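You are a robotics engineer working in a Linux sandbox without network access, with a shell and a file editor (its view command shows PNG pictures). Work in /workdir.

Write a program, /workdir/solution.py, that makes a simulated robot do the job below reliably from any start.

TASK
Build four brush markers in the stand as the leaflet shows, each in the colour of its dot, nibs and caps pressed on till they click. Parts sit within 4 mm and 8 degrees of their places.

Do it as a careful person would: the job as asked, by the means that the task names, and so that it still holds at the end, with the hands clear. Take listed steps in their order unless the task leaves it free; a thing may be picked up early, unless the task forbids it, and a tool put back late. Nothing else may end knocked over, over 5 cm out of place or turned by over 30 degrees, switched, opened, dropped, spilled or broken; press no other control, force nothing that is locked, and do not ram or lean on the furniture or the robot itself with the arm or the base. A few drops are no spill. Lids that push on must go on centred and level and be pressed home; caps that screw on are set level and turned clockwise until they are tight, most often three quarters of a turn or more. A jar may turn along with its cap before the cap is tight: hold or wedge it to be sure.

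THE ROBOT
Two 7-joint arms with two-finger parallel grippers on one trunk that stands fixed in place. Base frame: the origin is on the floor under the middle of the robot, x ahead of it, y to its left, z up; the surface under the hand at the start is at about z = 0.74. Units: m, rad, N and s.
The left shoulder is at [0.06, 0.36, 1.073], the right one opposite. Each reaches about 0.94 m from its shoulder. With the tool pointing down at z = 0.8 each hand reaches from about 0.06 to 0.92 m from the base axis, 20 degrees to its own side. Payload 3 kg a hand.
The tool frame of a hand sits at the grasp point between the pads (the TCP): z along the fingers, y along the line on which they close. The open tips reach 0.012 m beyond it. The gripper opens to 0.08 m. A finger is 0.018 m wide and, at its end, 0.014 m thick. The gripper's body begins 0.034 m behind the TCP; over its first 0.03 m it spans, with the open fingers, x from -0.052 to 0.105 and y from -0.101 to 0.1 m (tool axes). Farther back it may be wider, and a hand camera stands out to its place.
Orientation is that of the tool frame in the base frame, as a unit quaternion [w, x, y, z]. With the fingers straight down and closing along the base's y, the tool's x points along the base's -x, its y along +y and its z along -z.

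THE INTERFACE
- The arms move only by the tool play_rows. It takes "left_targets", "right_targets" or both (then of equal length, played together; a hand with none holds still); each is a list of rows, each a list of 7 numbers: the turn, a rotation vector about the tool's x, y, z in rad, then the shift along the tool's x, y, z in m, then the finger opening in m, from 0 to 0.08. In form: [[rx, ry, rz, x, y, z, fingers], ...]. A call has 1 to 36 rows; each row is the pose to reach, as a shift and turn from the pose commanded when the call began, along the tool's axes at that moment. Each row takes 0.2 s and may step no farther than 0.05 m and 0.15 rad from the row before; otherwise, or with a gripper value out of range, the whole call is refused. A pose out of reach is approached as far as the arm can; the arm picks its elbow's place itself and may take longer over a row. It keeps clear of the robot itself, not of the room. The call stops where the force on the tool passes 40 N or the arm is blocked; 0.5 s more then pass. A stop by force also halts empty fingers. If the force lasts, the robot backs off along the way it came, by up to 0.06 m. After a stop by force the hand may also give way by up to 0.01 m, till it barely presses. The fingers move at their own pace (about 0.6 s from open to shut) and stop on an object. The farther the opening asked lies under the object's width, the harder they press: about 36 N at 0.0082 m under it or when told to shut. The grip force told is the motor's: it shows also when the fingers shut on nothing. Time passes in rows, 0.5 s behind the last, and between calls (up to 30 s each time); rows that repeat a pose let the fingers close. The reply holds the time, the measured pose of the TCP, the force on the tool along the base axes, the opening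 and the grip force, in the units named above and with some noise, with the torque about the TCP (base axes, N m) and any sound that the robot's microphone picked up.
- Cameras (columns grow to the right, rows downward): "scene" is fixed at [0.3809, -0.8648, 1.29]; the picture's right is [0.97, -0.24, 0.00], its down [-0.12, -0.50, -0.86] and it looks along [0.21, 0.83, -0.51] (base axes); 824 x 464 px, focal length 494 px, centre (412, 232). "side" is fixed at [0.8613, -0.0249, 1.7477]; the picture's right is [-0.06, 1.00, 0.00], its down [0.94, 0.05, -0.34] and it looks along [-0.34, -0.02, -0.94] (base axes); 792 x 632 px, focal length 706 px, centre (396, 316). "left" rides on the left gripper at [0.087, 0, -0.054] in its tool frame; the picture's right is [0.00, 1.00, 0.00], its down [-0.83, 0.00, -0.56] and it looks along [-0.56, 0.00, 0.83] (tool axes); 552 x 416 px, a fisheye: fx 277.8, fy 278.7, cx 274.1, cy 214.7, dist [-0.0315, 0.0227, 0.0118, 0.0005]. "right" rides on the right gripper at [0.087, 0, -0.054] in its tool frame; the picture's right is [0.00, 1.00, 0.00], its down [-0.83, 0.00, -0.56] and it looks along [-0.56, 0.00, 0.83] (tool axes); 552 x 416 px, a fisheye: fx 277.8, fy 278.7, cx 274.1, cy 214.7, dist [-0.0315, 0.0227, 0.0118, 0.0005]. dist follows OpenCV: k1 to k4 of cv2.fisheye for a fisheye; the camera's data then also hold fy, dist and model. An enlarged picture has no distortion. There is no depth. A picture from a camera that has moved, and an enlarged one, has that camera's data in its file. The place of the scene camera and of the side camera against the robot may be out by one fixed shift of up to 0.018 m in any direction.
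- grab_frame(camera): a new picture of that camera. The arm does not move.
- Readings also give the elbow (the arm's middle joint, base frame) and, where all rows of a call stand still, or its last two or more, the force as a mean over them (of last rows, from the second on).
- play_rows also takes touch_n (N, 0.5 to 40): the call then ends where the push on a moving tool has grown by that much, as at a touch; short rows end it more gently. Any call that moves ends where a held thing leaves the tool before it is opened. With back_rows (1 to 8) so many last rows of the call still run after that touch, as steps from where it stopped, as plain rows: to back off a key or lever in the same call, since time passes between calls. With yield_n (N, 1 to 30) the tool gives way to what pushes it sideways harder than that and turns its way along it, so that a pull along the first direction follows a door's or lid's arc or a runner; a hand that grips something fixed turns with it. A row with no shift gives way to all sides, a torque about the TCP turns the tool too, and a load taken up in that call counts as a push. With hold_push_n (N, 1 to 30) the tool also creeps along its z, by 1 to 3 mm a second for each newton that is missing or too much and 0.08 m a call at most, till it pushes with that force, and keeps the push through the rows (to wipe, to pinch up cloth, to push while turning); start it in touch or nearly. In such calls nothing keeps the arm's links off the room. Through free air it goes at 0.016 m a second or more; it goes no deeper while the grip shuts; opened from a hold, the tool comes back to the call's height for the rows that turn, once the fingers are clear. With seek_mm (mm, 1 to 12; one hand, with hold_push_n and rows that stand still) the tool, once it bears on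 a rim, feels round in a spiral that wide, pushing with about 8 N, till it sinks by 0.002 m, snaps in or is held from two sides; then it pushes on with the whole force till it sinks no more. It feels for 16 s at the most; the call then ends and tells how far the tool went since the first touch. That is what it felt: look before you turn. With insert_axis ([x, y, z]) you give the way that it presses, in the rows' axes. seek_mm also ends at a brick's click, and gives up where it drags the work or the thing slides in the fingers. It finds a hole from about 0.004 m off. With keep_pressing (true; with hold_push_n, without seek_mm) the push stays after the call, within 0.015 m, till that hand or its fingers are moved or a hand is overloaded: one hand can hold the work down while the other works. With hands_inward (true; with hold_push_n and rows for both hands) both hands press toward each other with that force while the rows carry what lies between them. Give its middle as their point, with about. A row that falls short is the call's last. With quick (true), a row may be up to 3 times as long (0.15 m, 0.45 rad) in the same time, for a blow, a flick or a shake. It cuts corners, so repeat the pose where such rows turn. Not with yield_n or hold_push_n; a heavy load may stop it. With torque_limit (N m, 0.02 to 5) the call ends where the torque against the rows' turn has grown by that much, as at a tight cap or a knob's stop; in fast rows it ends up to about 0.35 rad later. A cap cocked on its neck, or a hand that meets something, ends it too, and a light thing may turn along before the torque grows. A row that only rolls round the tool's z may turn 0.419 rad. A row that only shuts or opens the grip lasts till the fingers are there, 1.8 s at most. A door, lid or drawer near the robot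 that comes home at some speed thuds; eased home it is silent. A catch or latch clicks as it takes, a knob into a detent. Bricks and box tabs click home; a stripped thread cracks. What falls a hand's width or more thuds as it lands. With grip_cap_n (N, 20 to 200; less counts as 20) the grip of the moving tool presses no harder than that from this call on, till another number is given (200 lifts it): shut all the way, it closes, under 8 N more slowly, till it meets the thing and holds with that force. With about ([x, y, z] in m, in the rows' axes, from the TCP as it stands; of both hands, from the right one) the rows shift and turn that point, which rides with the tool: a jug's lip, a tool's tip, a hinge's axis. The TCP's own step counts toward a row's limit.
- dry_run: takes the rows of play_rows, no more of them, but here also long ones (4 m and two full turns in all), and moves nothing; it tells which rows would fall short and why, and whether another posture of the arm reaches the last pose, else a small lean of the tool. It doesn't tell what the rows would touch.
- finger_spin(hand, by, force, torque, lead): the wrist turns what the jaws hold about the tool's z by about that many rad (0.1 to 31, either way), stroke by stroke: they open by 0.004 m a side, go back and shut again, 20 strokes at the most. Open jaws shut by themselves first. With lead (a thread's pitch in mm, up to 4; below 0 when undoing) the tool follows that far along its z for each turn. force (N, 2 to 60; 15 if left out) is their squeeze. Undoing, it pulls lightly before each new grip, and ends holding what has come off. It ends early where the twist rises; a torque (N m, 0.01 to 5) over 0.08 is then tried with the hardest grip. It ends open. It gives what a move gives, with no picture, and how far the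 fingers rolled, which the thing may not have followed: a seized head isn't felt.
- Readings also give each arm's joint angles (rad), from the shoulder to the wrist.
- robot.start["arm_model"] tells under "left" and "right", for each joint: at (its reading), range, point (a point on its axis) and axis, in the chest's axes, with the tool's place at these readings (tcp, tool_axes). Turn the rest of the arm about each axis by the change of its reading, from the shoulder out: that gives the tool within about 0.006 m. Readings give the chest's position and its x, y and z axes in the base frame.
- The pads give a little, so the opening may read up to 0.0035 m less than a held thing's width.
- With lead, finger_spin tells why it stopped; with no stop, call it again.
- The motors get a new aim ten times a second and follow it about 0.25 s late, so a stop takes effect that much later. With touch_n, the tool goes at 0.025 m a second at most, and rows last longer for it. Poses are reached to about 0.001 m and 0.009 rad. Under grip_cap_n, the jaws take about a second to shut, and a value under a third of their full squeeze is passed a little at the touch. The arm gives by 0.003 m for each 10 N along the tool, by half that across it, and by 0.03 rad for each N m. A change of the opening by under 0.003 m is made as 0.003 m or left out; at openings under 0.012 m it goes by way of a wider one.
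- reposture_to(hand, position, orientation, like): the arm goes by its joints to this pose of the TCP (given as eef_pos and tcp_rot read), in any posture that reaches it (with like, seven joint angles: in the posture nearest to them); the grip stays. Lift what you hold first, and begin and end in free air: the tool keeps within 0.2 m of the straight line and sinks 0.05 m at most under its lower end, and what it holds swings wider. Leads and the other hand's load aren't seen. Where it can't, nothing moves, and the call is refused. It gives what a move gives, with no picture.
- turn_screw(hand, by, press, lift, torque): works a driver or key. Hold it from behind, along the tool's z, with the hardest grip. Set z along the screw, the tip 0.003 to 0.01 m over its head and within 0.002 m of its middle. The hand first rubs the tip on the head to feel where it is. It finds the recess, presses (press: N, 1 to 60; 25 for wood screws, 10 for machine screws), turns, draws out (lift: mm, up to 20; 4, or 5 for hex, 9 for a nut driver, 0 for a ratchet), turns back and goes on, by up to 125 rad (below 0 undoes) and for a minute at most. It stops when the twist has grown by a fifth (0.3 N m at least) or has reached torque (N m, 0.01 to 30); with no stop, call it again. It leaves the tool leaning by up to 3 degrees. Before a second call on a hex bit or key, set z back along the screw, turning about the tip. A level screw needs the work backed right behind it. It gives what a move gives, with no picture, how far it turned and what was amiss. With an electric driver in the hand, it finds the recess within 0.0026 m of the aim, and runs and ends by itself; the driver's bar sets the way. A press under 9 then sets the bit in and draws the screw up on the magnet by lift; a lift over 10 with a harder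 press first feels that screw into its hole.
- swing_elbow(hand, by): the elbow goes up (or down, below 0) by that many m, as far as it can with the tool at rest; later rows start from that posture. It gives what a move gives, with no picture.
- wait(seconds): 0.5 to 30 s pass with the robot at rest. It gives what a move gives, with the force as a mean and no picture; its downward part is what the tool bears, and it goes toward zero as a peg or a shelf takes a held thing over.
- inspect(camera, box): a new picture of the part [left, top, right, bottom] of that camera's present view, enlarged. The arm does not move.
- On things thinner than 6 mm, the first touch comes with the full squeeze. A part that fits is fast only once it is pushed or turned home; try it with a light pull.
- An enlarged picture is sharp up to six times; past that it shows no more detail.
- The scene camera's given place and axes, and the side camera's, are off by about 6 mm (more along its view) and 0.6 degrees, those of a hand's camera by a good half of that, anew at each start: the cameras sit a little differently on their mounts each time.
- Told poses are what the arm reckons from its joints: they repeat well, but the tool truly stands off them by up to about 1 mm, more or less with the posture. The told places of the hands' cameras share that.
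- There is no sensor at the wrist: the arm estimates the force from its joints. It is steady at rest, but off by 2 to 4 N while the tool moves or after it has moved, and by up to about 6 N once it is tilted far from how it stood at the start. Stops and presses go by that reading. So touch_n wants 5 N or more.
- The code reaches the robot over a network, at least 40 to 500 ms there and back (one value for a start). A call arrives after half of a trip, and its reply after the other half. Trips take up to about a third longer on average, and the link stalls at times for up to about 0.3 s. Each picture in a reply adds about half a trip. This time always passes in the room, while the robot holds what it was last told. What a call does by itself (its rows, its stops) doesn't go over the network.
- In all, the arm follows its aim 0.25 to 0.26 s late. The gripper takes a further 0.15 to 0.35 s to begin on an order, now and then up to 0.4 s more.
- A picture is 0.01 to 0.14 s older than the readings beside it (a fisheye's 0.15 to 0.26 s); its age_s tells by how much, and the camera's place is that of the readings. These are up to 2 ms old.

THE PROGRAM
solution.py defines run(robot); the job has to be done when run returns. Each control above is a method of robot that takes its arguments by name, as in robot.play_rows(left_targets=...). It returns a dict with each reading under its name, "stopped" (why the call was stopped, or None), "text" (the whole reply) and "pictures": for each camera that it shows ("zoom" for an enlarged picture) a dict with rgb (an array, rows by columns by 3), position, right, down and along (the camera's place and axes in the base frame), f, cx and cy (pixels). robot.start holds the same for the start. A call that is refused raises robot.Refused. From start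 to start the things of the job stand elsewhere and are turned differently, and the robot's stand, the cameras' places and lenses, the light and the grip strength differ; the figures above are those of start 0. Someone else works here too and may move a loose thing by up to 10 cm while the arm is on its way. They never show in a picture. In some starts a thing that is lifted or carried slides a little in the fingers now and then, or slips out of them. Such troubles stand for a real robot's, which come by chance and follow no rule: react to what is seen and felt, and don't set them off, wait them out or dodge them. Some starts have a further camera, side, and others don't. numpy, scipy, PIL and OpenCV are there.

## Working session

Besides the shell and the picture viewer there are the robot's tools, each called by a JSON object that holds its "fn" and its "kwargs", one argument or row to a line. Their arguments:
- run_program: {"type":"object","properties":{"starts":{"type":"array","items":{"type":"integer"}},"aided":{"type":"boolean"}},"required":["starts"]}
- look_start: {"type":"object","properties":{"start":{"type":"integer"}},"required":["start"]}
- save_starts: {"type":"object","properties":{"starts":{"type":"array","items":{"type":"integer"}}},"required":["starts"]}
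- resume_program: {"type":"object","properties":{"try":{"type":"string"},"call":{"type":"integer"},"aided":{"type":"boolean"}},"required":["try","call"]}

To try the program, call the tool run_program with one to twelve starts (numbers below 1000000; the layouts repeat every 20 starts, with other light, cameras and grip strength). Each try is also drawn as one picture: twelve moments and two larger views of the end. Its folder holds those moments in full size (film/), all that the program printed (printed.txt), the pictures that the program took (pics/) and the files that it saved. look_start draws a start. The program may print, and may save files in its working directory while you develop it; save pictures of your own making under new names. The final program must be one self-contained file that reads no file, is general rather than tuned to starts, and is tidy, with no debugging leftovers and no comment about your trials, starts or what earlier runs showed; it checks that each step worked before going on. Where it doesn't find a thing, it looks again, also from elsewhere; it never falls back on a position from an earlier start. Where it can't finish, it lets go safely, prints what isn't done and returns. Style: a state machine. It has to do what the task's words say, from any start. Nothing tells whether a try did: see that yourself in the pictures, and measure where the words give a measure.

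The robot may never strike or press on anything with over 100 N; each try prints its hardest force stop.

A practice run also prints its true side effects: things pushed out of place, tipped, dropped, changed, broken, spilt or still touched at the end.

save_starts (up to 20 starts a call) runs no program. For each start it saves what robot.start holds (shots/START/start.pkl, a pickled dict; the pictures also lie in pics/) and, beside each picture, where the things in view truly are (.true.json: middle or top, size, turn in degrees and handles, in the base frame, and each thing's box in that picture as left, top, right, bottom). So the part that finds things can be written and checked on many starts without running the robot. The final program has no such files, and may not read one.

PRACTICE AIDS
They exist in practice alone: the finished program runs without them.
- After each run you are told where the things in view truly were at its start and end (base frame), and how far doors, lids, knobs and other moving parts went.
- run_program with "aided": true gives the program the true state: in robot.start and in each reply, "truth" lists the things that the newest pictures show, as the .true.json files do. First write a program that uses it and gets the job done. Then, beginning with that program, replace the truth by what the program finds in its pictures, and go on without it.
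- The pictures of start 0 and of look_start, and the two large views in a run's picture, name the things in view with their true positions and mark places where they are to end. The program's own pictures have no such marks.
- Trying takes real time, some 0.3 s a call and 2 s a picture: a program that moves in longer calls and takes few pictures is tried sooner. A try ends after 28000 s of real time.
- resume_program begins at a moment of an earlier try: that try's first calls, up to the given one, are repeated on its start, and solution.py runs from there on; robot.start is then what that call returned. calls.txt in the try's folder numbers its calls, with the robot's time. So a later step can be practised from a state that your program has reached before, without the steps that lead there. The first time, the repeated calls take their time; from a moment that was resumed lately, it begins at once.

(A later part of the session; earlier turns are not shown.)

View /workdir/out/m_side_0.jpg

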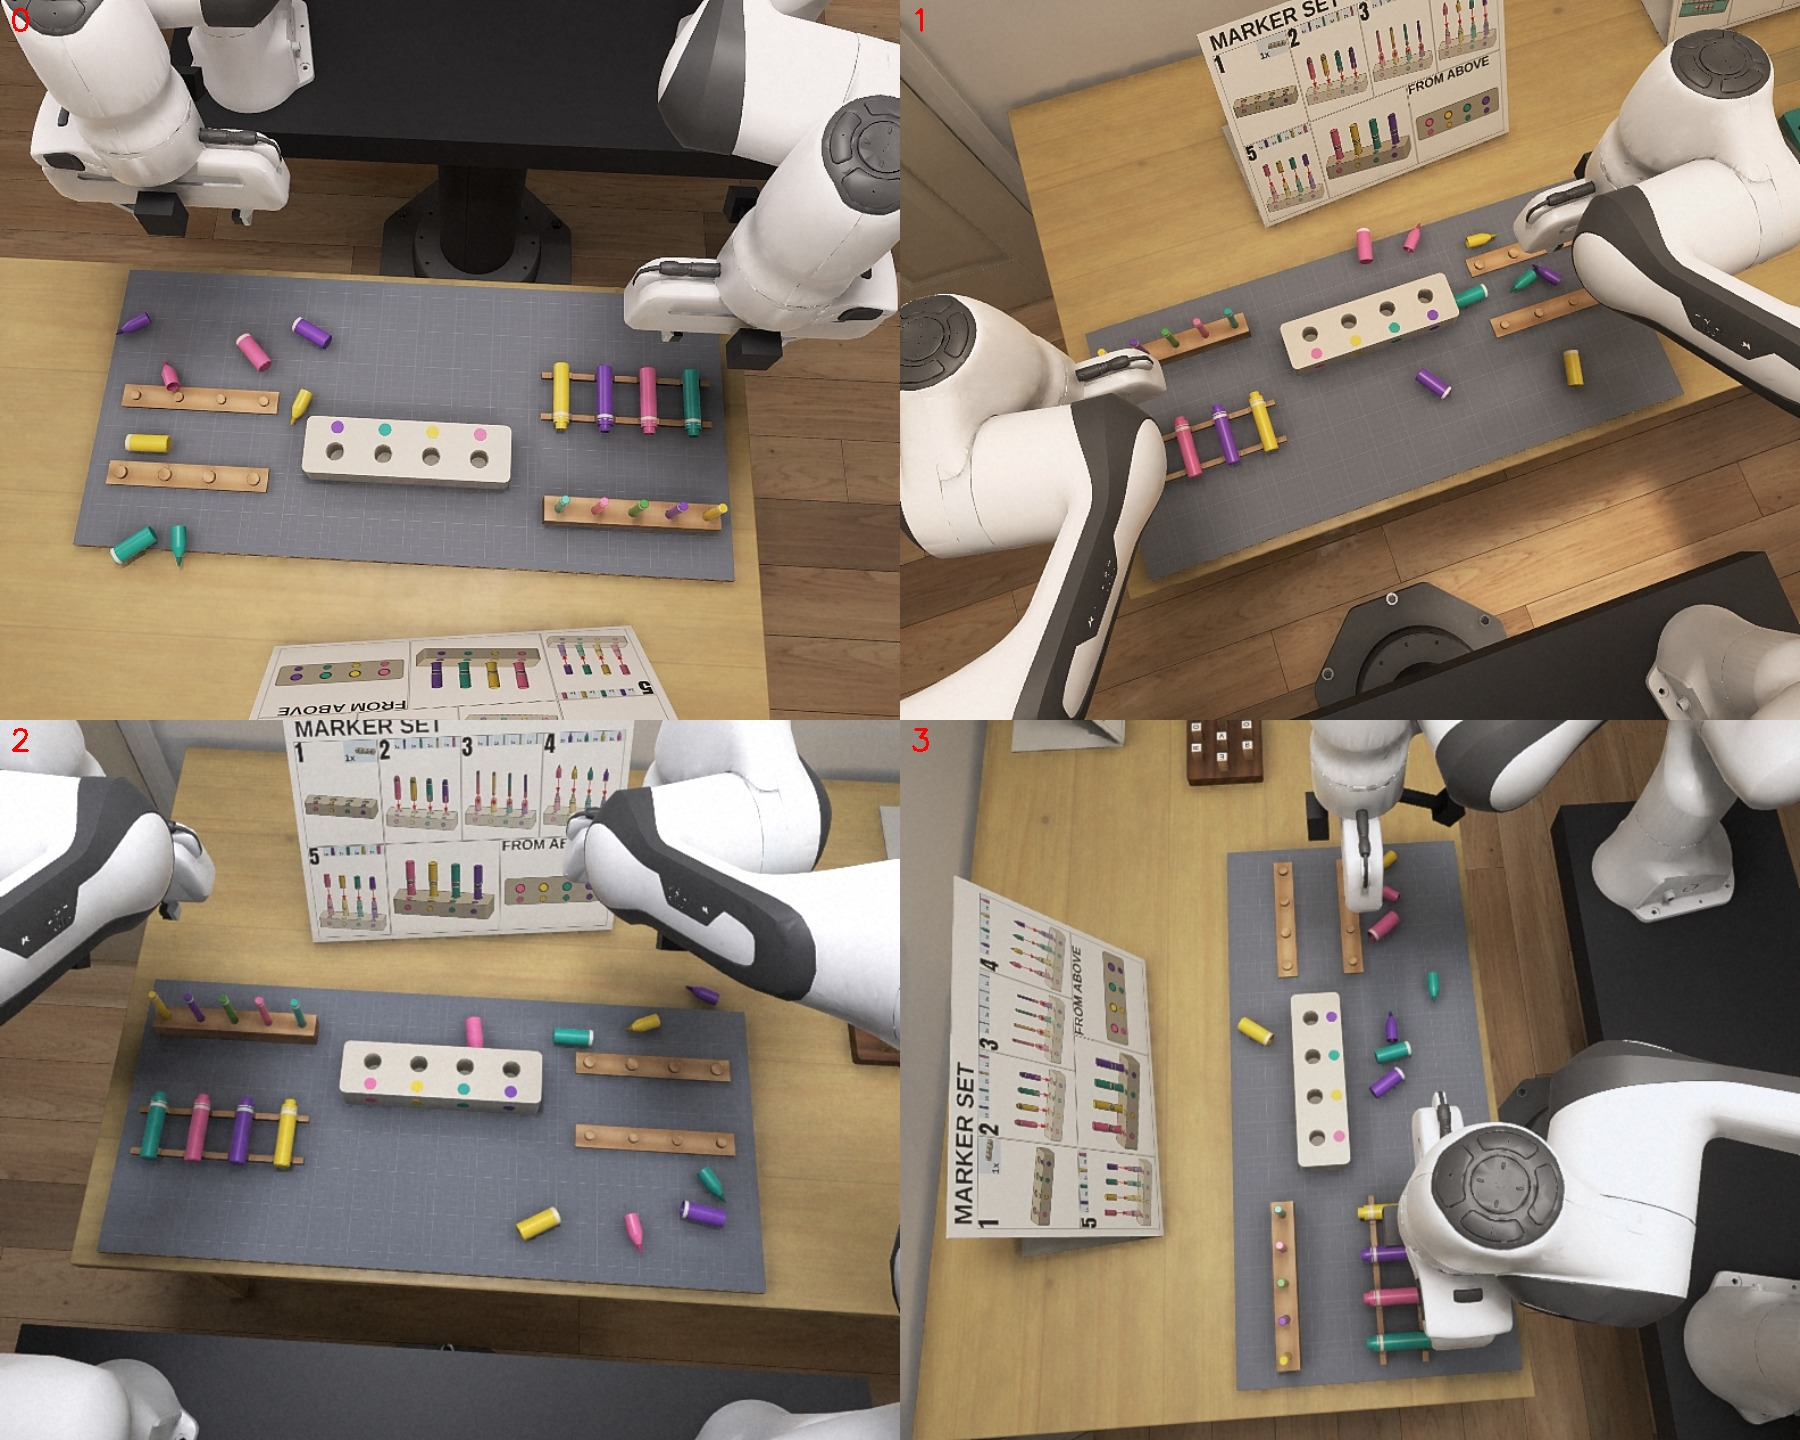

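View /workdir/out/m_scene_0.jpg

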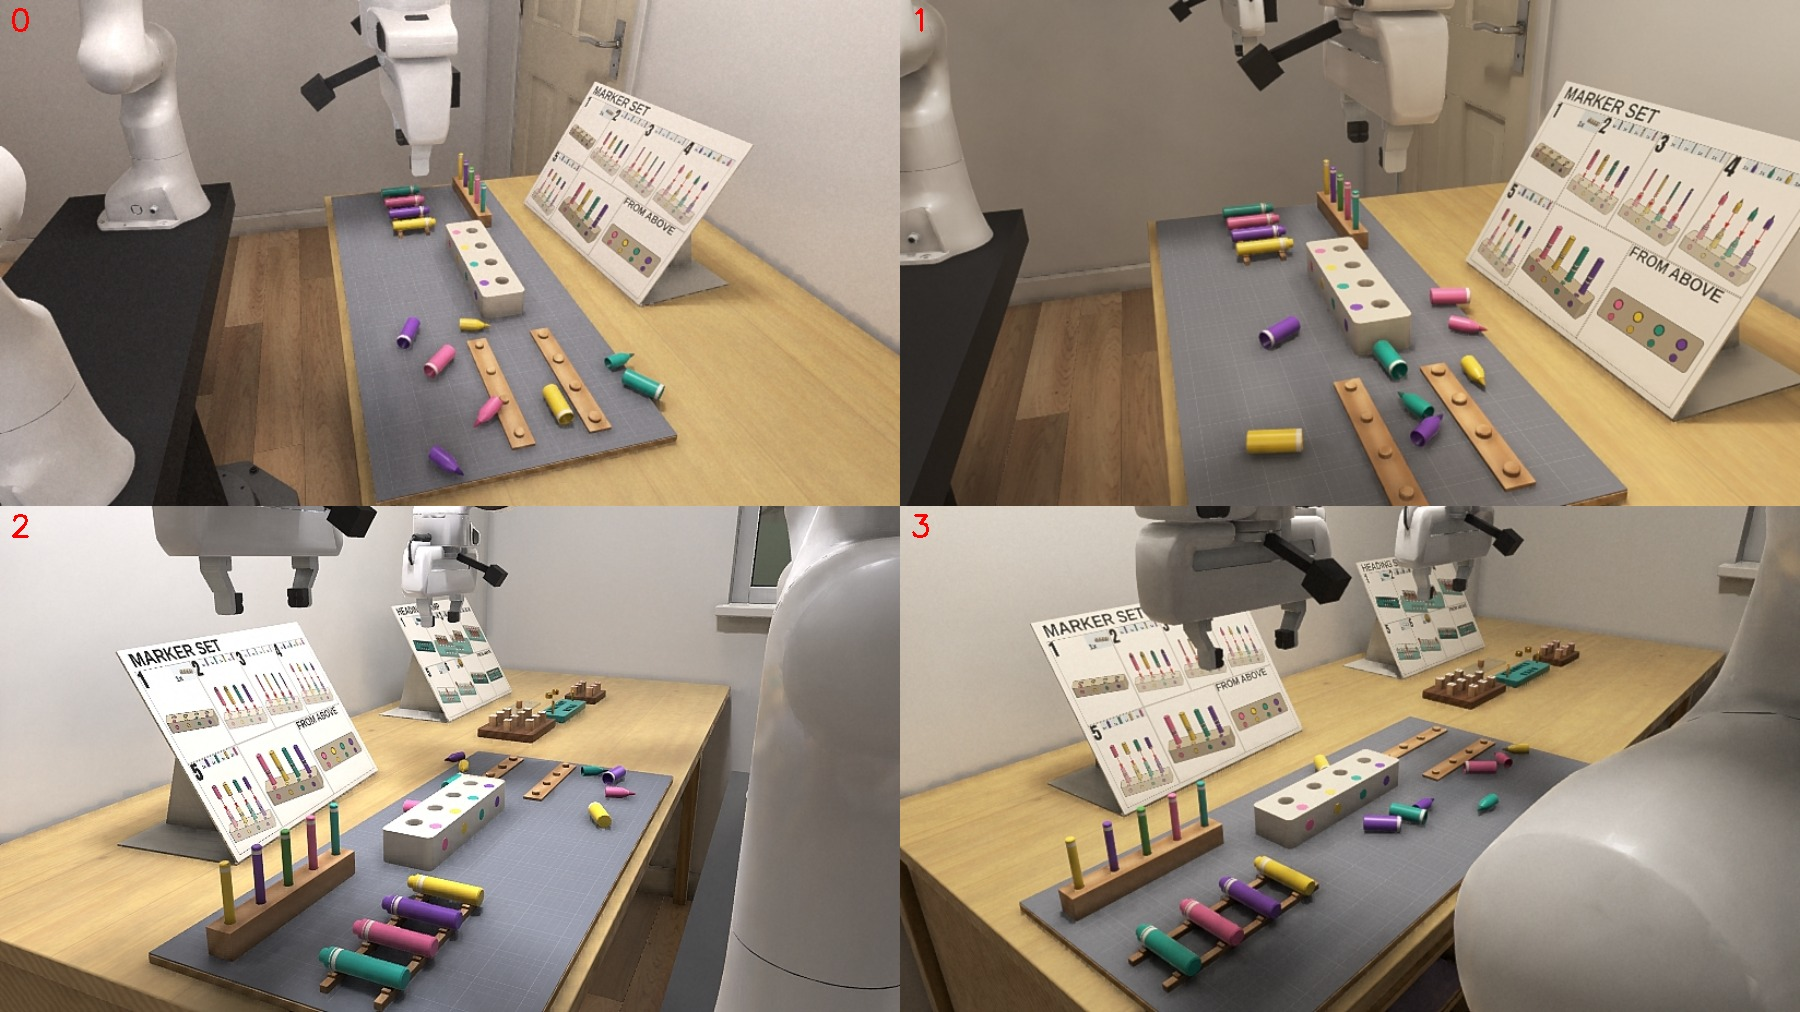

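```bash
cd /workdir; python3 - <<'E'
import pickle,json,glob
for s in range(20):
    d=pickle.load(open(f'shots/{s}/start.pkl','rb')); P=d['pictures']
    print(s,d['left_eef_pos'],d['right_eef_pos'],d['chest position'],[(c,P[c]['rgb'].shape[:2],P[c]['f']) for c in P], P['scene']['position'],P['side']['position'] if 'side' in P else None)
for s in range(20):
    T={}
    for f in glob.glob(f'shots/{s}/pics/*.true.json'):
        for t in json.load(open(f))['things']: T[t['name']]=t
    print(s,len(T))
    for n in sorted(T,key=lambda n:n.split()[::-1]):
        t=T[n]
        if 'cap' in n or 'nib' in n or 'yellow' in n or not any(c in n for c in ['pink','teal','purple']): print('   ',n,t['centre'],t['yaw'],t['tilt'], t['size'] if s<2 else '')
E
```

```text
0 [0.5814, 0.2184, 1.0677] [0.4874, -0.2822, 1.0751] [-0.0001, -0.0, 1.0731] [('scene', (464, 824), 493.6), ('right', (416, 552), 277.8), ('left', (416, 552), 277.8), ('side', (632, 792), 705.9)] [ 0.3809 -0.8648  1.29  ] [ 0.8613 -0.0249  1.7477]
1 [0.5686, 0.2691, 1.0357] [0.5893, -0.3161, 1.0372] [0.0, -0.0, 1.0731] [('scene', (464, 824), 637.4), ('right', (416, 552), 277.8), ('left', (416, 552), 277.8), ('side', (632, 792), 629.9)] [ 0.4199 -0.8597  1.1908] [0.3663 0.0448 1.7746]
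2 [0.523, 0.3275, 1.0836] [0.6086, -0.1952, 1.0239] [0.0001, -0.0002, 1.0729] [('scene', (464, 824), 635.7), ('right', (416, 552), 277.8), ('left', (416, 552), 277.8), ('side', (632, 792), 744.0)] [0.1005 0.8397 1.1286] [ 0.0865 -0.0025  1.7762]
3 [0.4844, 0.2098, 1.0572] [0.5291, -0.2055, 1.0554] [0.0001, -0.0001, 1.0731] [('scene', (464, 824), 588.5), ('right', (416, 552), 277.8), ('left', (416, 552), 277.8), ('side', (632, 792), 612.1)] [0.0397 0.6182 1.2119] [0.5644 0.2649 1.7299]
4 [0.5514, 0.1785, 1.0793] [0.4651, -0.2713, 1.0712] [0.0, 0.0001, 1.0729] [('scene', (464, 824), 571.0), ('right', (416, 552), 277.8), ('left', (416, 552), 277.8), ('side', (632, 792), 790.6)] [ 0.2092 -1.0112  1.1438] [ 0.7074 -0.5443  2.0967]
5 [0.4956, 0.3423, 1.0166] [0.4091, -0.0351, 1.1026] [0.0001, 0.0, 1.0731] [('scene', (464, 824), 604.8), ('right', (416, 552), 277.8), ('left', (416, 552), 277.8), ('side', (632, 792), 575.9)] [ 0.2172 -0.6889  1.1995] [0.6527 0.0126 1.8403]
6 [0.4487, 0.3745, 1.0224] [0.4094, -0.0321, 1.0956] [-0.0001, -0.0, 1.0728] [('scene', (464, 824), 572.1), ('right', (416, 552), 277.8), ('left', (416, 552), 277.8), ('side', (632, 792), 551.6)] [ 0.2678 -0.6447  1.1518] [ 0.4266 -0.0748  1.7497]
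7 [0.4796, 0.2702, 1.0609] [0.4066, -0.0571, 1.0911] [0.0001, 0.0001, 1.073] [('scene', (464, 824), 599.7), ('right', (416, 552), 277.8), ('left', (416, 552), 277.8), ('side', (632, 792), 602.0)] [ 0.1117 -0.7943  1.2346] [ 0.6282 -0.331   1.7903]
8 [0.5971, 0.2844, 1.1067] [0.6447, -0.2333, 1.046] [-0.0001, -0.0001, 1.073] [('scene', (464, 824), 637.4), ('right', (416, 552), 277.8), ('left', (416, 552), 277.8), ('side', (632, 792), 573.2)] [ 0.2866 -1.1289  1.1853] [ 0.2823 -0.0674  1.7461]
9 [0.5661, 0.2186, 1.0212] [0.5151, -0.1835, 1.1119] [-0.0001, -0.0, 1.0729] [('scene', (464, 824), 577.1), ('right', (416, 552), 277.8), ('left', (416, 552), 277.8), ('side', (632, 792), 646.6)] [ 0.4671 -0.9679  1.1374] [ 0.8577 -0.1227  1.7729]
10 [0.43, 0.3068, 1.0285] [0.4795, -0.0764, 1.0333] [0.0, -0.0001, 1.073] [('scene', (464, 824), 541.6), ('right', (416, 552), 277.8), ('left', (416, 552), 277.8), ('side', (632, 792), 578.2)] [0.355  0.892  1.2865] [0.6129 0.2402 1.7983]
11 [0.6312, 0.1912, 1.0802] [0.5971, -0.3559, 1.0342] [0.0, 0.0001, 1.0731] [('scene', (464, 824), 588.4), ('right', (416, 552), 277.8), ('left', (416, 552), 277.8), ('side', (632, 792), 789.9)] [ 0.0278 -0.806   1.2686] [ 0.6739 -0.2298  2.1712]
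12 [0.4556, 0.2945, 1.0703] [0.574, -0.1051, 1.0723] [0.0, -0.0, 1.073] [('scene', (464, 824), 637.4), ('right', (416, 552), 277.8), ('left', (416, 552), 277.8), ('side', (632, 792), 868.2)] [ 0.0073 -1.1076  1.1138] [ 0.9431 -0.1724  2.1009]
13 [0.513, 0.3626, 1.0391] [0.6652, -0.0322, 1.025] [-0.0, 0.0001, 1.0732] [('scene', (464, 824), 585.8), ('right', (416, 552), 277.8), ('left', (416, 552), 277.8), ('side', (632, 792), 868.2)] [ 0.1984 -0.7251  1.1283] [ 0.9628 -0.1742  2.0595]
14 [0.5372, 0.2829, 1.0749] [0.5577, -0.1356, 1.0878] [0.0001, -0.0, 1.0731] [('scene', (464, 824), 589.1), ('right', (416, 552), 277.8), ('left', (416, 552), 277.8), ('side', (632, 792), 573.0)] [0.2553 0.7768 1.2362] [ 0.49   -0.1753  1.7612]
15 [0.5808, 0.3342, 1.0683] [0.5623, -0.1437, 1.0881] [-0.0001, 0.0, 1.0728] [('scene', (464, 824), 589.6), ('right', (416, 552), 277.8), ('left', (416, 552), 277.8), ('side', (632, 792), 742.0)] [0.1434 0.8317 1.2165] [0.107  0.0931 1.7928]
16 [0.5083, 0.353, 1.0719] [0.5422, -0.2089, 1.0332] [-0.0, -0.0001, 1.073] [('scene', (464, 824), 635.0), ('right', (416, 552), 277.8), ('left', (416, 552), 277.8), ('side', (632, 792), 661.2)] [0.135  0.6762 1.1073] [0.4042 0.0405 1.7348]
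17 [0.5177, 0.355, 1.087] [0.5485, -0.1284, 1.0792] [0.0001, 0.0, 1.073] [('scene', (464, 824), 637.4), ('right', (416, 552), 277.8), ('left', (416, 552), 277.8), ('side', (632, 792), 573.3)] [0.1079 0.7964 1.1257] [0.7557 0.3334 1.8062]
18 [0.5311, 0.2248, 1.0642] [0.5862, -0.1942, 1.0963] [0.0, 0.0001, 1.073] [('scene', (464, 824), 637.4), ('right', (416, 552), 277.8), ('left', (416, 552), 277.8), ('side', (632, 792), 765.9)] [0.0593 1.0824 1.3115] [ 0.1888 -0.021   1.7691]
19 [0.4873, 0.3116, 1.0059] [0.4077, -0.0484, 1.0635] [0.0001, 0.0001, 1.073] [('scene', (464, 824), 560.7), ('right', (416, 552), 277.8), ('left', (416, 552), 277.8), ('side', (632, 792), 676.7)] [ 0.1825 -0.6946  1.184 ] [0.7412 0.1975 1.7491]
0 16
    yellow marker barrel [0.556, 0.109, 0.77] 90.0 90 [0.02, 0.02, 0.086]
    pink marker cap [0.516, -0.291, 0.763] -47.0 90 [0.021, 0.021, 0.051]
    purple marker cap [0.484, -0.218, 0.763] 152.0 90 [0.021, 0.021, 0.051]
    teal marker cap [0.767, -0.401, 0.762] 34.0 89 [0.021, 0.021, 0.051]
    yellow marker cap [0.643, -0.406, 0.763] 1.0 90 [0.021, 0.021, 0.051]
    yellow ink cartridge [0.7, 0.281, 0.8] 90.0 0 [0.01, 0.01, 0.088]
    pink brush nib [0.55, -0.397, 0.76] 137.0 108 [0.017, 0.017, 0.047]
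    purple brush nib [0.486, -0.457, 0.76] -146.0 90 [0.017, 0.017, 0.047]
    teal brush nib [0.766, -0.348, 0.761] 100.0 90 [0.017, 0.017, 0.047]
    yellow brush nib [0.587, -0.224, 0.761] -109.0 90 [0.017, 0.017, 0.047]
1 16
    yellow marker barrel [0.556, 0.109, 0.77] 90.0 90 [0.02, 0.02, 0.086]
    pink marker cap [0.763, -0.115, 0.762] 73.0 89 [0.021, 0.021, 0.051]
    purple marker cap [0.53, -0.139, 0.763] 124.0 90 [0.021, 0.021, 0.051]
    teal marker cap [0.636, -0.236, 0.763] -176.0 90 [0.021, 0.021, 0.051]
    yellow marker cap [0.485, -0.337, 0.763] 76.0 90 [0.021, 0.021, 0.051]
    yellow ink cartridge [0.7, 0.281, 0.8] 90.0 0 [0.01, 0.01, 0.088]
    pink brush nib [0.754, -0.192, 0.76] 48.0 90 [0.017, 0.017, 0.047]
    purple brush nib [0.635, -0.357, 0.76] -54.0 90 [0.017, 0.017, 0.047]
    teal brush nib [0.632, -0.317, 0.761] -160.0 90 [0.017, 0.017, 0.047]
    yellow brush nib [0.717, -0.288, 0.76] -3.0 90 [0.017, 0.017, 0.047]
2 16
    yellow marker barrel [0.406, 0.209, 0.77] 90.0 90 
    pink marker cap [0.554, -0.019, 0.763] 98.0 90 
    purple marker cap [0.338, -0.306, 0.763] -11.0 90 
    teal marker cap [0.563, -0.148, 0.763] 179.0 90 
    yellow marker cap [0.314, -0.108, 0.763] 29.0 90 
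    yellow ink cartridge [0.55, 0.381, 0.8] 90.0 0 
    pink brush nib [0.309, -0.225, 0.76] 105.0 90 
    purple brush nib [0.646, -0.323, 0.749] 157.0 90 
    teal brush nib [0.373, -0.322, 0.761] 124.0 90 
    yellow brush nib [0.587, -0.237, 0.76] 23.0 90 
3 16
    yellow marker barrel [0.506, 0.158, 0.77] 90.0 90 
    pink marker cap [0.479, -0.274, 0.762] -63.0 90 
    purple marker cap [0.494, -0.024, 0.762] 33.0 90 
    teal marker cap [0.482, -0.069, 0.762] 20.0 90 
    yellow marker cap [0.68, -0.114, 0.762] -5.0 90 
    yellow ink cartridge [0.65, 0.331, 0.8] 90.0 0 
    pink brush nib [0.472, -0.336, 0.761] -114.0 90 
    purple brush nib [0.481, -0.112, 0.761] -67.0 90 
    teal brush nib [0.412, -0.166, 0.761] 85.0 90 
    yellow brush nib [0.47, -0.386, 0.761] -21.0 90 
4 16
    yellow marker barrel [0.406, 0.109, 0.77] 90.0 90 
    pink marker cap [0.475, -0.581, 0.751] 91.0 90 
    purple marker cap [0.575, -0.397, 0.763] 125.0 90 
    teal marker cap [0.596, -0.242, 0.763] -159.0 90 
    yellow marker cap [0.333, -0.286, 0.763] -8.0 90 
    yellow ink cartridge [0.55, 0.281, 0.8] 90.0 0 
    pink brush nib [0.369, -0.007, 0.76] 164.0 90 
    purple brush nib [0.391, -0.366, 0.761] 65.0 90 
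    teal brush nib [0.475, -0.248, 0.761] 59.0 90 
    yellow brush nib [0.617, -0.424, 0.761] -70.0 86 
5 16
    yellow marker barrel [0.556, 0.308, 0.77] 90.0 90 
    pink marker cap [0.704, 0.021, 0.763] -70.0 90 
    purple marker cap [0.455, -0.075, 0.763] 140.0 90 
    teal marker cap [0.565, 0.15, 0.763] -77.0 90 
    yellow marker cap [0.57, 0.043, 0.763] 41.0 90 
    yellow ink cartridge [0.7, 0.481, 0.8] 90.0 0 
    pink brush nib [0.725, -0.05, 0.76] -68.0 90 
    purple brush nib [0.619, -0.12, 0.761] 56.0 93 
    teal brush nib [0.512, -0.225, 0.761] 54.0 90 
    yellow brush nib [0.72, -0.175, 0.76] -52.0 90 
6 16
    yellow marker barrel [0.506, 0.308, 0.77] 90.0 90 
    pink marker cap [0.723, -0.149, 0.762] 88.0 89 
    purple marker cap [0.484, -0.039, 0.763] -150.0 90 
    teal marker cap [0.478, -0.189, 0.763] 32.0 90 
    yellow marker cap [0.523, 0.084, 0.763] 38.0 90 
    yellow ink cartridge [0.65, 0.481, 0.8] 90.0 0 
    pink brush nib [0.511, 0.178, 0.76] 145.0 90 
    purple brush nib [0.497, -0.126, 0.761] 83.0 90 
    teal brush nib [0.735, -0.186, 0.752] 56.0 81 
    yellow brush nib [0.458, 0.055, 0.76] -115.0 90 
7 16
    yellow marker barrel [0.456, 0.208, 0.77] 90.0 90 
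    pink marker cap [0.426, -0.352, 0.762] 53.0 90 
    purple marker cap [0.375, -0.119, 0.762] 69.0 90 
    teal marker cap [0.438, -0.135, 0.762] 52.0 90 
    yellow marker cap [0.611, -0.13, 0.762] 0.0 90 
    yellow ink cartridge [0.6, 0.381, 0.8] 90.0 0 
    pink brush nib [0.438, -0.219, 0.761] -134.0 90 
    purple brush nib [0.626, -0.176, 0.761] 54.0 90 
    teal brush nib [0.431, 0.154, 0.761] 32.0 90 
    yellow brush nib [0.58, -0.197, 0.766] 12.0 90 
8 16
    yellow marker barrel [0.556, 0.208, 0.77] 90.0 90 
    pink marker cap [0.486, -0.226, 0.762] 33.0 90 
    purple marker cap [0.481, -0.338, 0.762] 22.0 90 
    teal marker cap [0.631, -0.135, 0.762] 36.0 90 
    yellow marker cap [0.508, -0.118, 0.762] 34.0 90 
    yellow ink cartridge [0.7, 0.381, 0.8] 90.0 0 
    pink brush nib [0.572, 0.086, 0.761] -45.0 90 
    purple brush nib [0.579, -0.125, 0.761] -65.0 90 
    teal brush nib [0.736, -0.192, 0.761] -61.0 90 
    yellow brush nib [0.744, -0.148, 0.761] 25.0 90 
9 16
    yellow marker barrel [0.506, 0.109, 0.77] 90.0 90 
    pink marker cap [0.495, -0.406, 0.763] -26.0 90 
    purple marker cap [0.662, -0.171, 0.763] 124.0 90 
    teal marker cap [0.725, -0.323, 0.761] 30.0 119 
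    yellow marker cap [0.527, -0.162, 0.763] -47.0 90 
    yellow ink cartridge [0.65, 0.281, 0.8] 90.0 0 
    pink brush nib [0.489, -0.468, 0.76] -64.0 90 
    purple brush nib [0.567, -0.433, 0.76] -35.0 90 
    teal brush nib [0.453, 0.034, 0.761] 3.0 90 
    yellow brush nib [0.447, -0.317, 0.761] 139.0 90 
10 16
    yellow marker barrel [0.506, 0.309, 0.77] 90.0 90 
    pink marker cap [0.711, -0.166, 0.762] 59.0 89 
    purple marker cap [0.518, 0.072, 0.763] 80.0 90 
    teal marker cap [0.474, -0.285, 0.761] -91.0 119 
    yellow marker cap [0.68, -0.233, 0.763] 46.0 90 
    yellow ink cartridge [0.65, 0.481, 0.8] 90.0 0 
    pink brush nib [0.653, 0.073, 0.761] -79.0 90 
    purple brush nib [0.593, -0.168, 0.76] 161.0 90 
    teal brush nib [0.411, -0.012, 0.761] 101.0 90 
    yellow brush nib [0.686, -0.007, 0.76] 69.0 90 
11 16
    yellow marker barrel [0.506, 0.108, 0.77] 90.0 90 
    pink marker cap [0.438, -0.459, 0.762] 7.0 89 
    purple marker cap [0.643, -0.414, 0.767] 31.0 89 
    teal marker cap [0.709, -0.051, 0.762] -121.0 91 
    yellow marker cap [0.711, -0.444, 0.762] -103.0 91 
    yellow ink cartridge [0.65, 0.281, 0.8] 90.0 0 
    pink brush nib [0.745, -0.269, 0.748] -49.0 90 
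    purple brush nib [0.468, -0.345, 0.761] -130.0 90 
    teal brush nib [0.423, -0.214, 0.76] 40.0 90 
    yellow brush nib [0.665, -0.329, 0.76] -47.0 90 
12 16
    yellow marker barrel [0.506, 0.259, 0.77] 90.0 90 
    pink marker cap [0.719, -0.071, 0.762] 87.0 89 
    purple marker cap [0.712, -0.031, 0.762] -144.0 91 
    teal marker cap [0.684, -0.223, 0.763] -168.0 90 
    yellow marker cap [0.709, -0.28, 0.762] 71.0 89 
    yellow ink cartridge [0.65, 0.431, 0.8] 90.0 0 
    pink brush nib [0.666, -0.067, 0.76] 4.0 90 
    purple brush nib [0.525, -0.066, 0.761] 95.0 90 
    teal brush nib [0.498, -0.406, 0.749] -114.0 90 
    yellow brush nib [0.561, -0.236, 0.76] -119.0 90 
13 16
    yellow marker barrel [0.506, 0.258, 0.77] 90.0 90 
    pink marker cap [0.502, -0.311, 0.762] 179.0 89 
    purple marker cap [0.72, 0.102, 0.762] 88.0 89 
    teal marker cap [0.586, -0.277, 0.763] 124.0 90 
    yellow marker cap [0.703, -0.218, 0.763] 168.0 90 
    yellow ink cartridge [0.65, 0.431, 0.8] 90.0 0 
    pink brush nib [0.649, -0.084, 0.76] 48.0 90 
    purple brush nib [0.488, -0.196, 0.76] -13.0 90 
    teal brush nib [0.667, 0.175, 0.76] 114.0 90 
    yellow brush nib [0.459, -0.117, 0.76] -153.0 90 
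14 16
    yellow marker barrel [0.606, 0.258, 0.77] 90.0 90 
    pink marker cap [0.909, -0.128, 0.751] 141.0 90 
    purple marker cap [0.784, -0.291, 0.763] -40.0 90 
    teal marker cap [0.525, 0.023, 0.763] -79.0 90 
    yellow marker cap [0.845, 0.025, 0.751] 6.0 90 
    yellow ink cartridge [0.75, 0.431, 0.8] 90.0 0 
    pink brush nib [0.523, -0.063, 0.761] 176.0 90 
    purple brush nib [0.584, -0.287, 0.761] -15.0 90 
    teal brush nib [0.786, -0.223, 0.761] 89.0 90 
    yellow brush nib [0.675, -0.17, 0.76] -149.0 90 
15 16
    yellow marker barrel [0.406, 0.208, 0.77] 90.0 90 
    pink marker cap [0.321, -0.088, 0.763] 141.0 90 
    purple marker cap [0.577, -0.371, 0.762] 150.0 89 
    teal marker cap [0.575, -0.234, 0.763] 135.0 90 
    yellow marker cap [0.382, -0.2, 0.763] -149.0 90 
    yellow ink cartridge [0.55, 0.381, 0.8] 90.0 0 
    pink brush nib [0.608, 0.012, 0.76] 75.0 90 
    purple brush nib [0.517, -0.4, 0.748] -84.0 90 
    teal brush nib [0.419, 0.103, 0.76] 51.0 90 
    yellow brush nib [0.446, -0.235, 0.765] -55.0 78 
16 16
    yellow marker barrel [0.606, 0.159, 0.77] 90.0 90 
    pink marker cap [0.579, -0.213, 0.762] 82.0 90 
    purple marker cap [0.812, -0.059, 0.762] 31.0 90 
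    teal marker cap [0.518, -0.099, 0.762] 117.0 90 
    yellow marker cap [0.799, -0.245, 0.762] 123.0 90 
    yellow ink cartridge [0.75, 0.331, 0.8] 90.0 0 
    pink brush nib [0.802, -0.104, 0.761] -76.0 90 
    purple brush nib [0.788, -0.156, 0.761] -97.0 90 
    teal brush nib [0.769, 0.047, 0.761] 22.0 90 
    yellow brush nib [0.577, -0.284, 0.761] -104.0 90 
17 16
    yellow marker barrel [0.556, 0.258, 0.77] 90.0 90 
    pink marker cap [0.752, -0.281, 0.763] 2.0 90 
    purple marker cap [0.497, 0.021, 0.763] -171.0 90 
    teal marker cap [0.762, 0.106, 0.762] -108.0 91 
    yellow marker cap [0.629, -0.268, 0.763] 143.0 90 
    yellow ink cartridge [0.7, 0.431, 0.8] 90.0 0 
    pink brush nib [0.647, -0.129, 0.761] 172.0 90 
    purple brush nib [0.572, 0.071, 0.761] 132.0 90 
    teal brush nib [0.557, -0.348, 0.752] 3.0 82 
    yellow brush nib [0.578, -0.014, 0.76] 142.0 90 
18 16
    yellow marker barrel [0.456, 0.159, 0.77] 90.0 90 
    pink marker cap [0.435, -0.349, 0.763] 57.0 90 
    purple marker cap [0.624, -0.075, 0.763] 41.0 90 
    teal marker cap [0.655, -0.2, 0.763] -151.0 90 
    yellow marker cap [0.364, -0.196, 0.763] -151.0 90 
    yellow ink cartridge [0.6, 0.331, 0.8] 90.0 0 
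    pink brush nib [0.69, -0.194, 0.748] -7.0 90 
    purple brush nib [0.508, -0.205, 0.76] 102.0 90 
    teal brush nib [0.391, -0.35, 0.761] -24.0 90 
    yellow brush nib [0.409, -0.235, 0.76] -54.0 90 
19 16
    yellow marker barrel [0.506, 0.258, 0.77] 90.0 90 
    pink marker cap [0.428, -0.007, 0.763] 111.0 90 
    purple marker cap [0.684, -0.09, 0.763] -14.0 90 
    teal marker cap [0.574, -0.139, 0.763] 4.0 90 
    yellow marker cap [0.455, -0.157, 0.763] 9.0 90 
    yellow ink cartridge [0.65, 0.431, 0.8] 90.0 0 
    pink brush nib [0.438, -0.273, 0.76] -47.0 90 
    purple brush nib [0.56, -0.066, 0.76] -129.0 90 
    teal brush nib [0.67, -0.244, 0.761] 61.0 90 
    yellow brush nib [0.685, -0.13, 0.76] -100.0 90 
```

View /workdir/out/m_right_4.jpg

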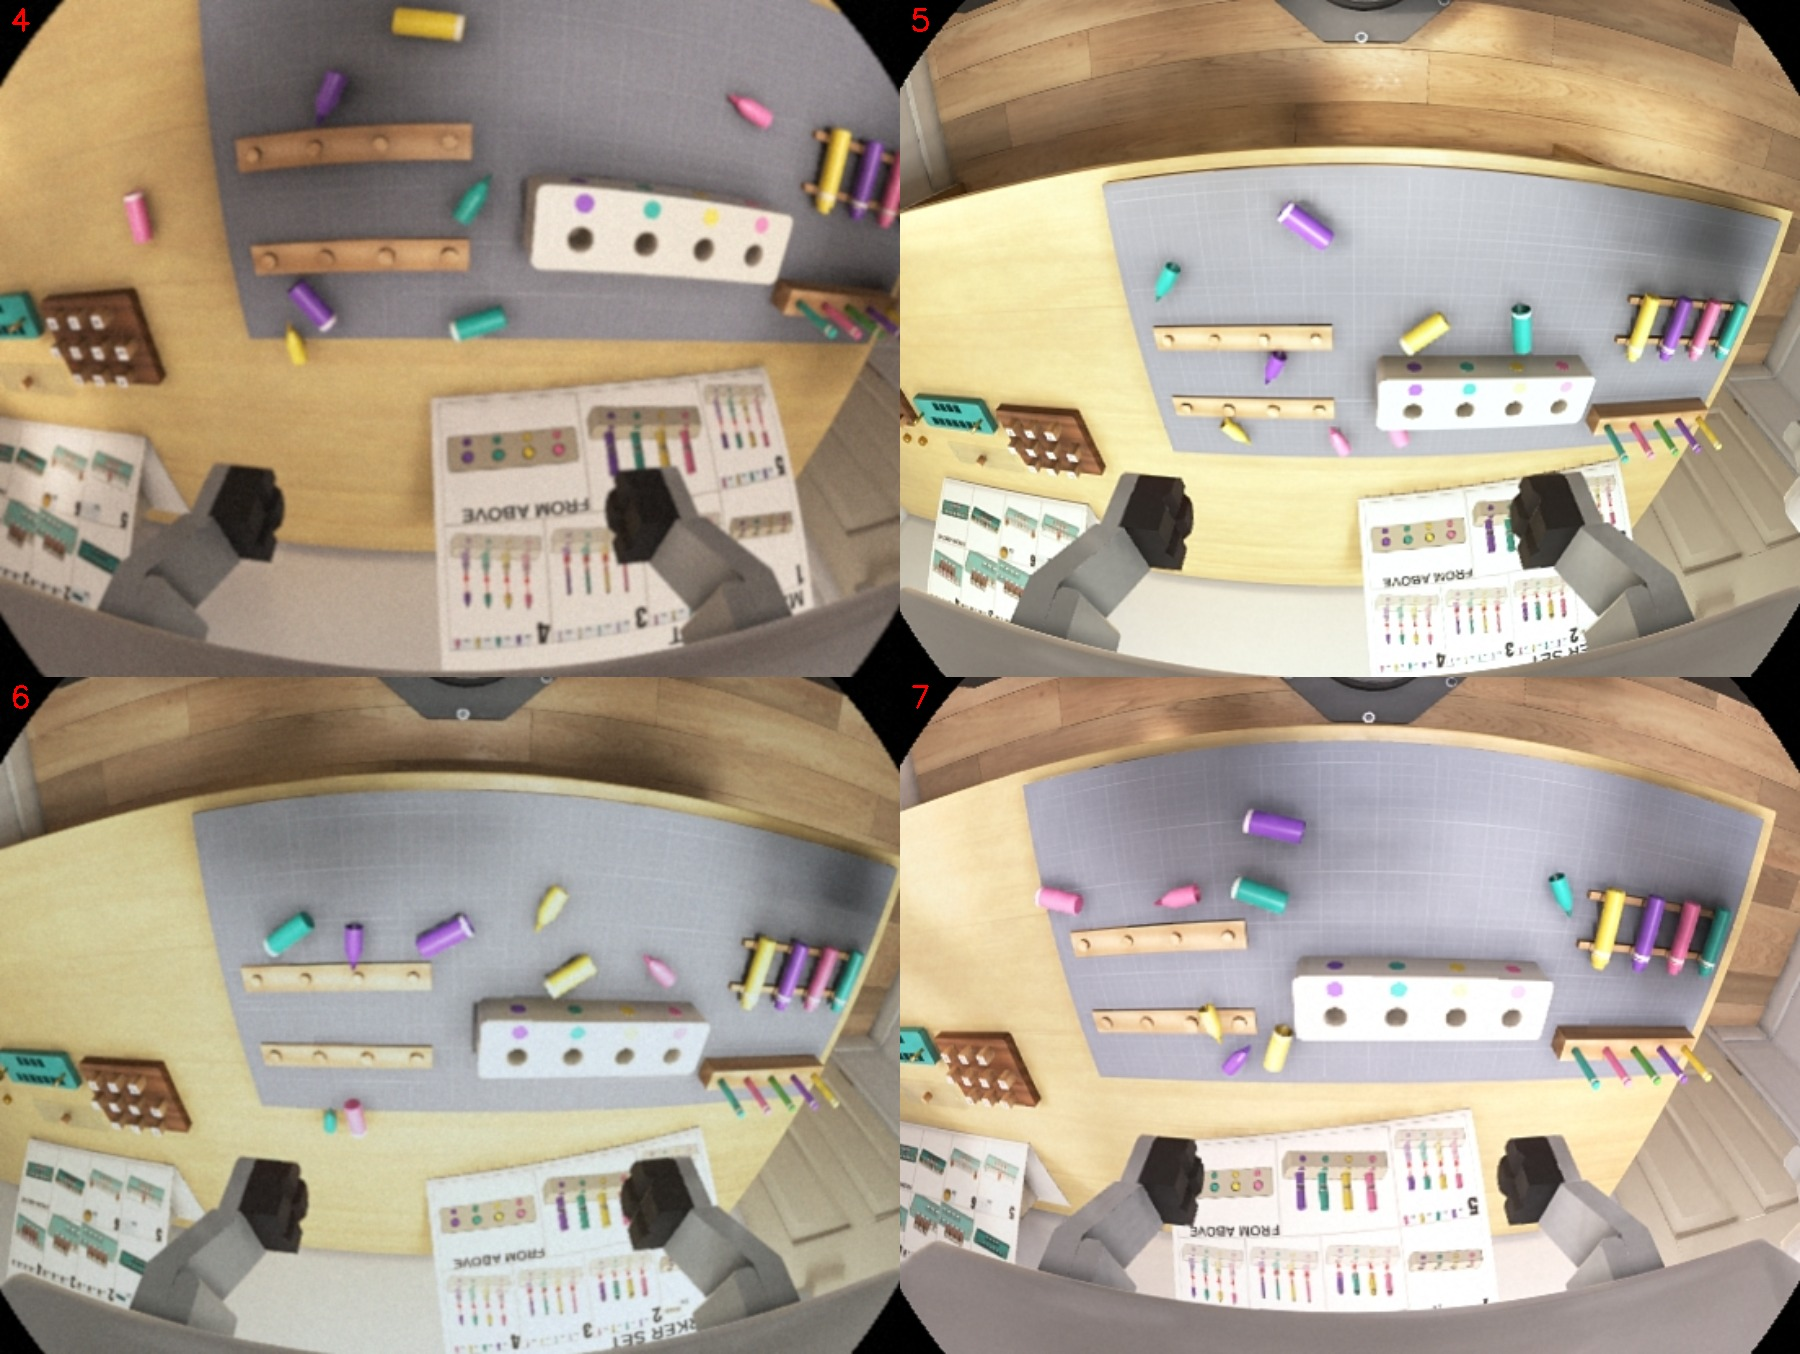

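```bash
cd /workdir; cat > dev/base.py <<'E'
import numpy as np, cv2, pickle, time
from scipy.spatial.transform import Rotation as Rot

def unit(v):
    v=np.asarray(v,float); return v/np.linalg.norm(v)
def q2R(q): return Rot.from_quat([q[1],q[2],q[3],q[0]]).as_matrix()
def R2q(R):
    x,y,z,w=Rot.from_matrix(R).as_quat(); return [float(w),float(x),float(y),float(z)]
def rv(v): return Rot.from_rotvec(v).as_matrix()
DOWN=np.diag([-1.,1.,-1.])
def ori(yaw=0,lean=0,roll=0):
    return rv([0,0,np.radians(yaw)])@rv([np.radians(roll),0,0])@rv([0,-np.radians(lean),0])@DOWN
def proj(p,X):
    X=np.atleast_2d(X)-p['position']; c=np.stack([X@p['right'],X@p['down'],X@p['along']],1)
    if p.get('model')=='fisheye':
        r=np.hypot(c[:,0],c[:,1]); th=np.arctan2(r,c[:,2]); k=p['dist']
        s=th*(1+k[0]*th**2+k[1]*th**4+k[2]*th**6+k[3]*th**8)/np.maximum(r,1e-9)
    else: s=1/c[:,2]
    return np.stack([p['cx']+p['f']*s*c[:,0],p['cy']+p.get('fy',p['f'])*s*c[:,1]],1)
class Bot:
    def __init__(s,robot):
        s.r=robot; s.last=robot.start; s.open={h:robot.start[h+'_opening'] for h in ('left','right')}; s.n=0
    def pose(s,h): return np.array(s.last[h+'_eef_pos']),q2R(s.last[h+'_tcp_rot'])
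    def call(s,name,**k):
        r=getattr(s.r,name)(**k)
        if 'left_eef_pos' in r: s.last=r
        return r
    def move(s,h,p=None,R=None,g=None,step=0.03,astep=0.13,hold=0,**k):
        if g is not None: s.open[h]=g
        p0,R0=s.pose(h)
        p=p0 if p is None else np.asarray(p,float); R=R0 if R is None else R
        while True:
            p0,R0=s.pose(h)
            d=R0.T@(p-p0); w=Rot.from_matrix(R0.T@R).as_rotvec()
            n=int(max(1,np.ceil(np.linalg.norm(d)/step),np.ceil(np.linalg.norm(w)/astep)))
            rows=[[*map(float,w*i/n),*map(float,d*i/n),s.open[h]] for i in range(1,n+1)]
            rows+=[rows[-1]]*hold
            r=s.call('play_rows',**{h+'_targets':rows[:36]},**k)
            if n<=36 or r['stopped']: return r
    def save(s,tag,pic,r=None):
        d={k:v for k,v in s.last.items() if k not in('pictures','arm_model')}
        if r is not None and 'truth' in r: d['truth']=r['truth']
        pickle.dump((pic,d),open(f'{tag}.pkl','wb'))
    def frame(s,c,tag=None):
        r=s.call('grab_frame',camera=c); p=r['pictures'][c]
        if tag: s.save(tag,p,r)
        return p
    def zoom(s,c,box,tag=None):
        r=s.call('inspect',camera=c,box=[int(b) for b in box]); p=r['pictures']['zoom']
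        if tag: s.save(tag,p,r)
        return p
    def cam(s,h):
        if h in('scene','side'): return s.r.start['pictures'][h]
        p,R=s.pose(h)
        return dict(position=p+R@[0.087,0,-0.054],right=R[:,1],down=R@[-.8267,0,-.5627],along=R@[-.5627,0,.8267],f=277.8,fy=278.7,cx=274.1,cy=214.7,dist=[-0.0315,0.0227,0.0118,0.0005],model='fisheye')
    def zoomat(s,c,X,half,tag=None):
        u,v=proj(s.cam(c),np.array(X,float))[0]
        return s.zoom(c,[u-half,v-half*.75,u+half,v+half*.75],tag)
E
cat > dev/e1.py <<'E'
def info(p): print({k:(v.shape if k=='rgb' else v) for k,v in p.items()})
def run(robot):
    b=Bot(robot)
    r=b.move('left',[0.62,0.05,1.02],ori(0,25)); print(r['text'],list(r), list(r['pictures']))
    r=b.call('grab_frame',camera='left'); print(r['text'],list(r))
    r=b.call('inspect',camera='left',box=[130,60,420,300]); print(r['text'],list(r)); info(r['pictures']['zoom'])
    info(b.zoom('left',[60,270,200,400]))
    info(b.zoom('left',[110,280,190,360]))
    info(b.zoom('left',[0,0,552,416]))
    info(b.zoom('scene',[260,0,440,170],'hand_side'))
    r=b.move('left',[0.58,0.19,0.83],ori(0,0)); print(r['text'])
    b.frame('left')
    info(b.zoomat('left',[0.556,0.19,0.77],140))
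    r=b.call('dry_run',left_targets=[[0,0,0,-0.5,0,0,0.08]]); print(r)
E
cat dev/base.py dev/e1.py > solution.py
```

```text
(no output)
```

{"fn": "run_program", "kwargs": {
  "starts": [0],
  "aided": true
}}

```text
start 0: the program ran to its end; ended at 7 s after 11 calls; force stops 0; side effects: none; picture: runs/002_start0/film.png
truly, at the start (base frame, m): pink marker barrel middle [0.556, 0.219, 0.77], turned 90.0 degrees; pink ink cartridge middle [0.7, 0.149, 0.8], turned 90.0 degrees; yellow marker barrel middle [0.556, 0.109, 0.77], turned 90.0 degrees; yellow ink cartridge middle [0.7, 0.281, 0.8], turned 90.0 degrees; teal marker barrel middle [0.556, 0.274, 0.77], turned 90.0 degrees; teal ink cartridge middle [0.7, 0.105, 0.8], turned 90.0 degrees; purple marker barrel middle [0.556, 0.164, 0.77], turned 90.0 degrees; purple ink cartridge middle [0.7, 0.237, 0.8], turned 90.0 degrees; pink brush nib middle [0.55, -0.397, 0.76], turned 137.0 degrees; pink marker cap middle [0.516, -0.291, 0.763], turned -47.0 degrees; yellow brush nib middle [0.587, -0.224, 0.761], turned -109.0 degrees; yellow marker cap middle [0.643, -0.406, 0.763], turned 1.0 degrees; teal brush nib middle [0.766, -0.348, 0.761], turned 100.0 degrees; teal marker cap middle [0.767, -0.401, 0.762], turned 34.0 degrees; purple brush nib middle [0.486, -0.457, 0.76], turned -146.0 degrees; purple marker cap middle [0.484, -0.218, 0.763], turned 152.0 degrees
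truly, at the end (base frame, m): pink marker barrel middle [0.556, 0.219, 0.77], turned 90.0 degrees; pink ink cartridge middle [0.7, 0.149, 0.8], turned 90.0 degrees; yellow marker barrel middle [0.556, 0.109, 0.77], turned 90.0 degrees; yellow ink cartridge middle [0.7, 0.281, 0.8], turned 90.0 degrees; teal marker barrel middle [0.556, 0.274, 0.77], turned 90.0 degrees; teal ink cartridge middle [0.7, 0.105, 0.8], turned 90.0 degrees; purple marker barrel middle [0.556, 0.164, 0.77], turned 90.0 degrees; purple ink cartridge middle [0.7, 0.237, 0.8], turned 90.0 degrees; pink brush nib middle [0.55, -0.397, 0.76], turned 137.0 degrees; pink marker cap middle [0.516, -0.291, 0.763], turned -47.0 degrees; yellow brush nib middle [0.587, -0.224, 0.761], turned -109.0 degrees; yellow marker cap middle [0.643, -0.406, 0.763], turned 1.0 degrees; teal brush nib middle [0.766, -0.348, 0.761], turned 100.0 degrees; teal marker cap middle [0.767, -0.401, 0.762], turned 34.0 degrees; purple brush nib middle [0.486, -0.457, 0.76], turned -146.0 degrees; purple marker cap middle [0.484, -0.218, 0.763], turned 152.0 degrees
rm is stretched; short by 0.233 m and 0.0 rad; no clear posture reaches the last pose from here)', 'truth': [{'name': 'pink marker barrel', 'centre': [0.556, 0.219, 0.77], 'size': [0.02, 0.02, 0.086], 'yaw': 90.0, 'tilt': 90, 'foot_top_z': [0.758, 0.781]}, {'name': 'pink ink cartridge', 'centre': [0.7, 0.149, 0.8], 'size': [0.01, 0.01, 0.088], 'yaw': 90.0, 'tilt': 0, 'foot_top_z': [0.756, 0.844]}, {'name': 'yellow marker barrel', 'centre': [0.556, 0.109, 0.77], 'size': [0.02, 0.02, 0.086], 'yaw': 90.0, 'tilt': 90, 'foot_top_z': [0.758, 0.781]}, {'name': 'yellow ink cartridge', 'centre': [0.7, 0.281, 0.8], 'size': [0.01, 0.01, 0.088], 'yaw': 90.0, 'tilt': 0, 'foot_top_z':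 [0.756, 0.844]}, {'name': 'teal marker barrel', 'centre': [0.556, 0.274, 0.77], 'size': [0.02, 0.02, 0.086], 'yaw': 90.0, 'tilt': 90, 'foot_top_z': [0.758, 0.781]}, {'name': 'teal ink cartridge', 'centre': [0.7, 0.105, 0.8], 'size': [0.01, 0.01, 0.088], 'yaw': 90.0, 'tilt': 0, 'foot_top_z': [0.756, 0.844]}, {'name': 'purple marker barrel', 'centre': [0.556, 0.164, 0.77], 'size': [0.02, 0.02, 0.086], 'yaw': 90.0, 'tilt': 90, 'foot_top_z': [0.758, 0.781]}, {'name': 'purple ink cartridge', 'centre': [0.7, 0.237, 0.8], 'size': [0.01, 0.01, 0.088], 'yaw': 90.0, 'tilt': 0, 'foot_top_z': [0.756, 0.844]}, {'name': 'pink brush nib', 'centre': [0.55, -0.397, 0.76], 'size': [0.017, 0.017, 0.047], 'yaw': 137.0, 'tilt': 108, 'foot_top_z': [0.741, 0.779]}, {'name': 'pink marker cap', 'centre': [0.516, -0.291, 0.763], 'size': [0.021, 0.021, 0.051], 'yaw': -47.0, 'tilt': 90, 'foot_top_z': [0.749, 0.776]}, {'name': 'yellow brush nib', 'centre': [0.587, -0.224, 0.761], 'size': [0.017, 0.017, 0.047], 'yaw': -109.0, 'tilt': 90, 'foot_top_z': [0.751, 0.77]}, {'name': 'yellow marker cap', 'centre': [0.643, -0.406, 0.763], 'size': [0.021, 0.021, 0.051], 'yaw': 1.0, 'tilt': 90, 'foot_top_z': [0.748, 0.777]}, {'name': 'teal brush nib', 'centre': [0.766, -0.348, 0.761], 'size': [0.017, 0.017, 0.047], 'yaw': 100.0, 'tilt': 90, 'foot_top_z': [0.75, 0.772]}, {'name': 'teal marker cap', 'centre': [0.767, -0.401, 0.762], 'size': [0.021, 0.021, 0.051], 'yaw': 34.0, 'tilt': 89, 'foot_top_z': [0.749, 0.776]}, {'name': 'purple brush nib', 'centre': [0.486, -0.457, 0.76], 'size': [0.017, 0.017, 0.047], 'yaw': -146.0, 'tilt': 90, 'foot_top_z': [0.75, 0.771]}, {'name': 'purple marker cap', 'centre': [0.484, -0.218, 0.763], 'size': [0.021, 0.021, 0.051], 'yaw': 152.0, 'tilt': 90, 'foot_top_z': [0.749, 0.776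]}], 'pictures': {}}
```

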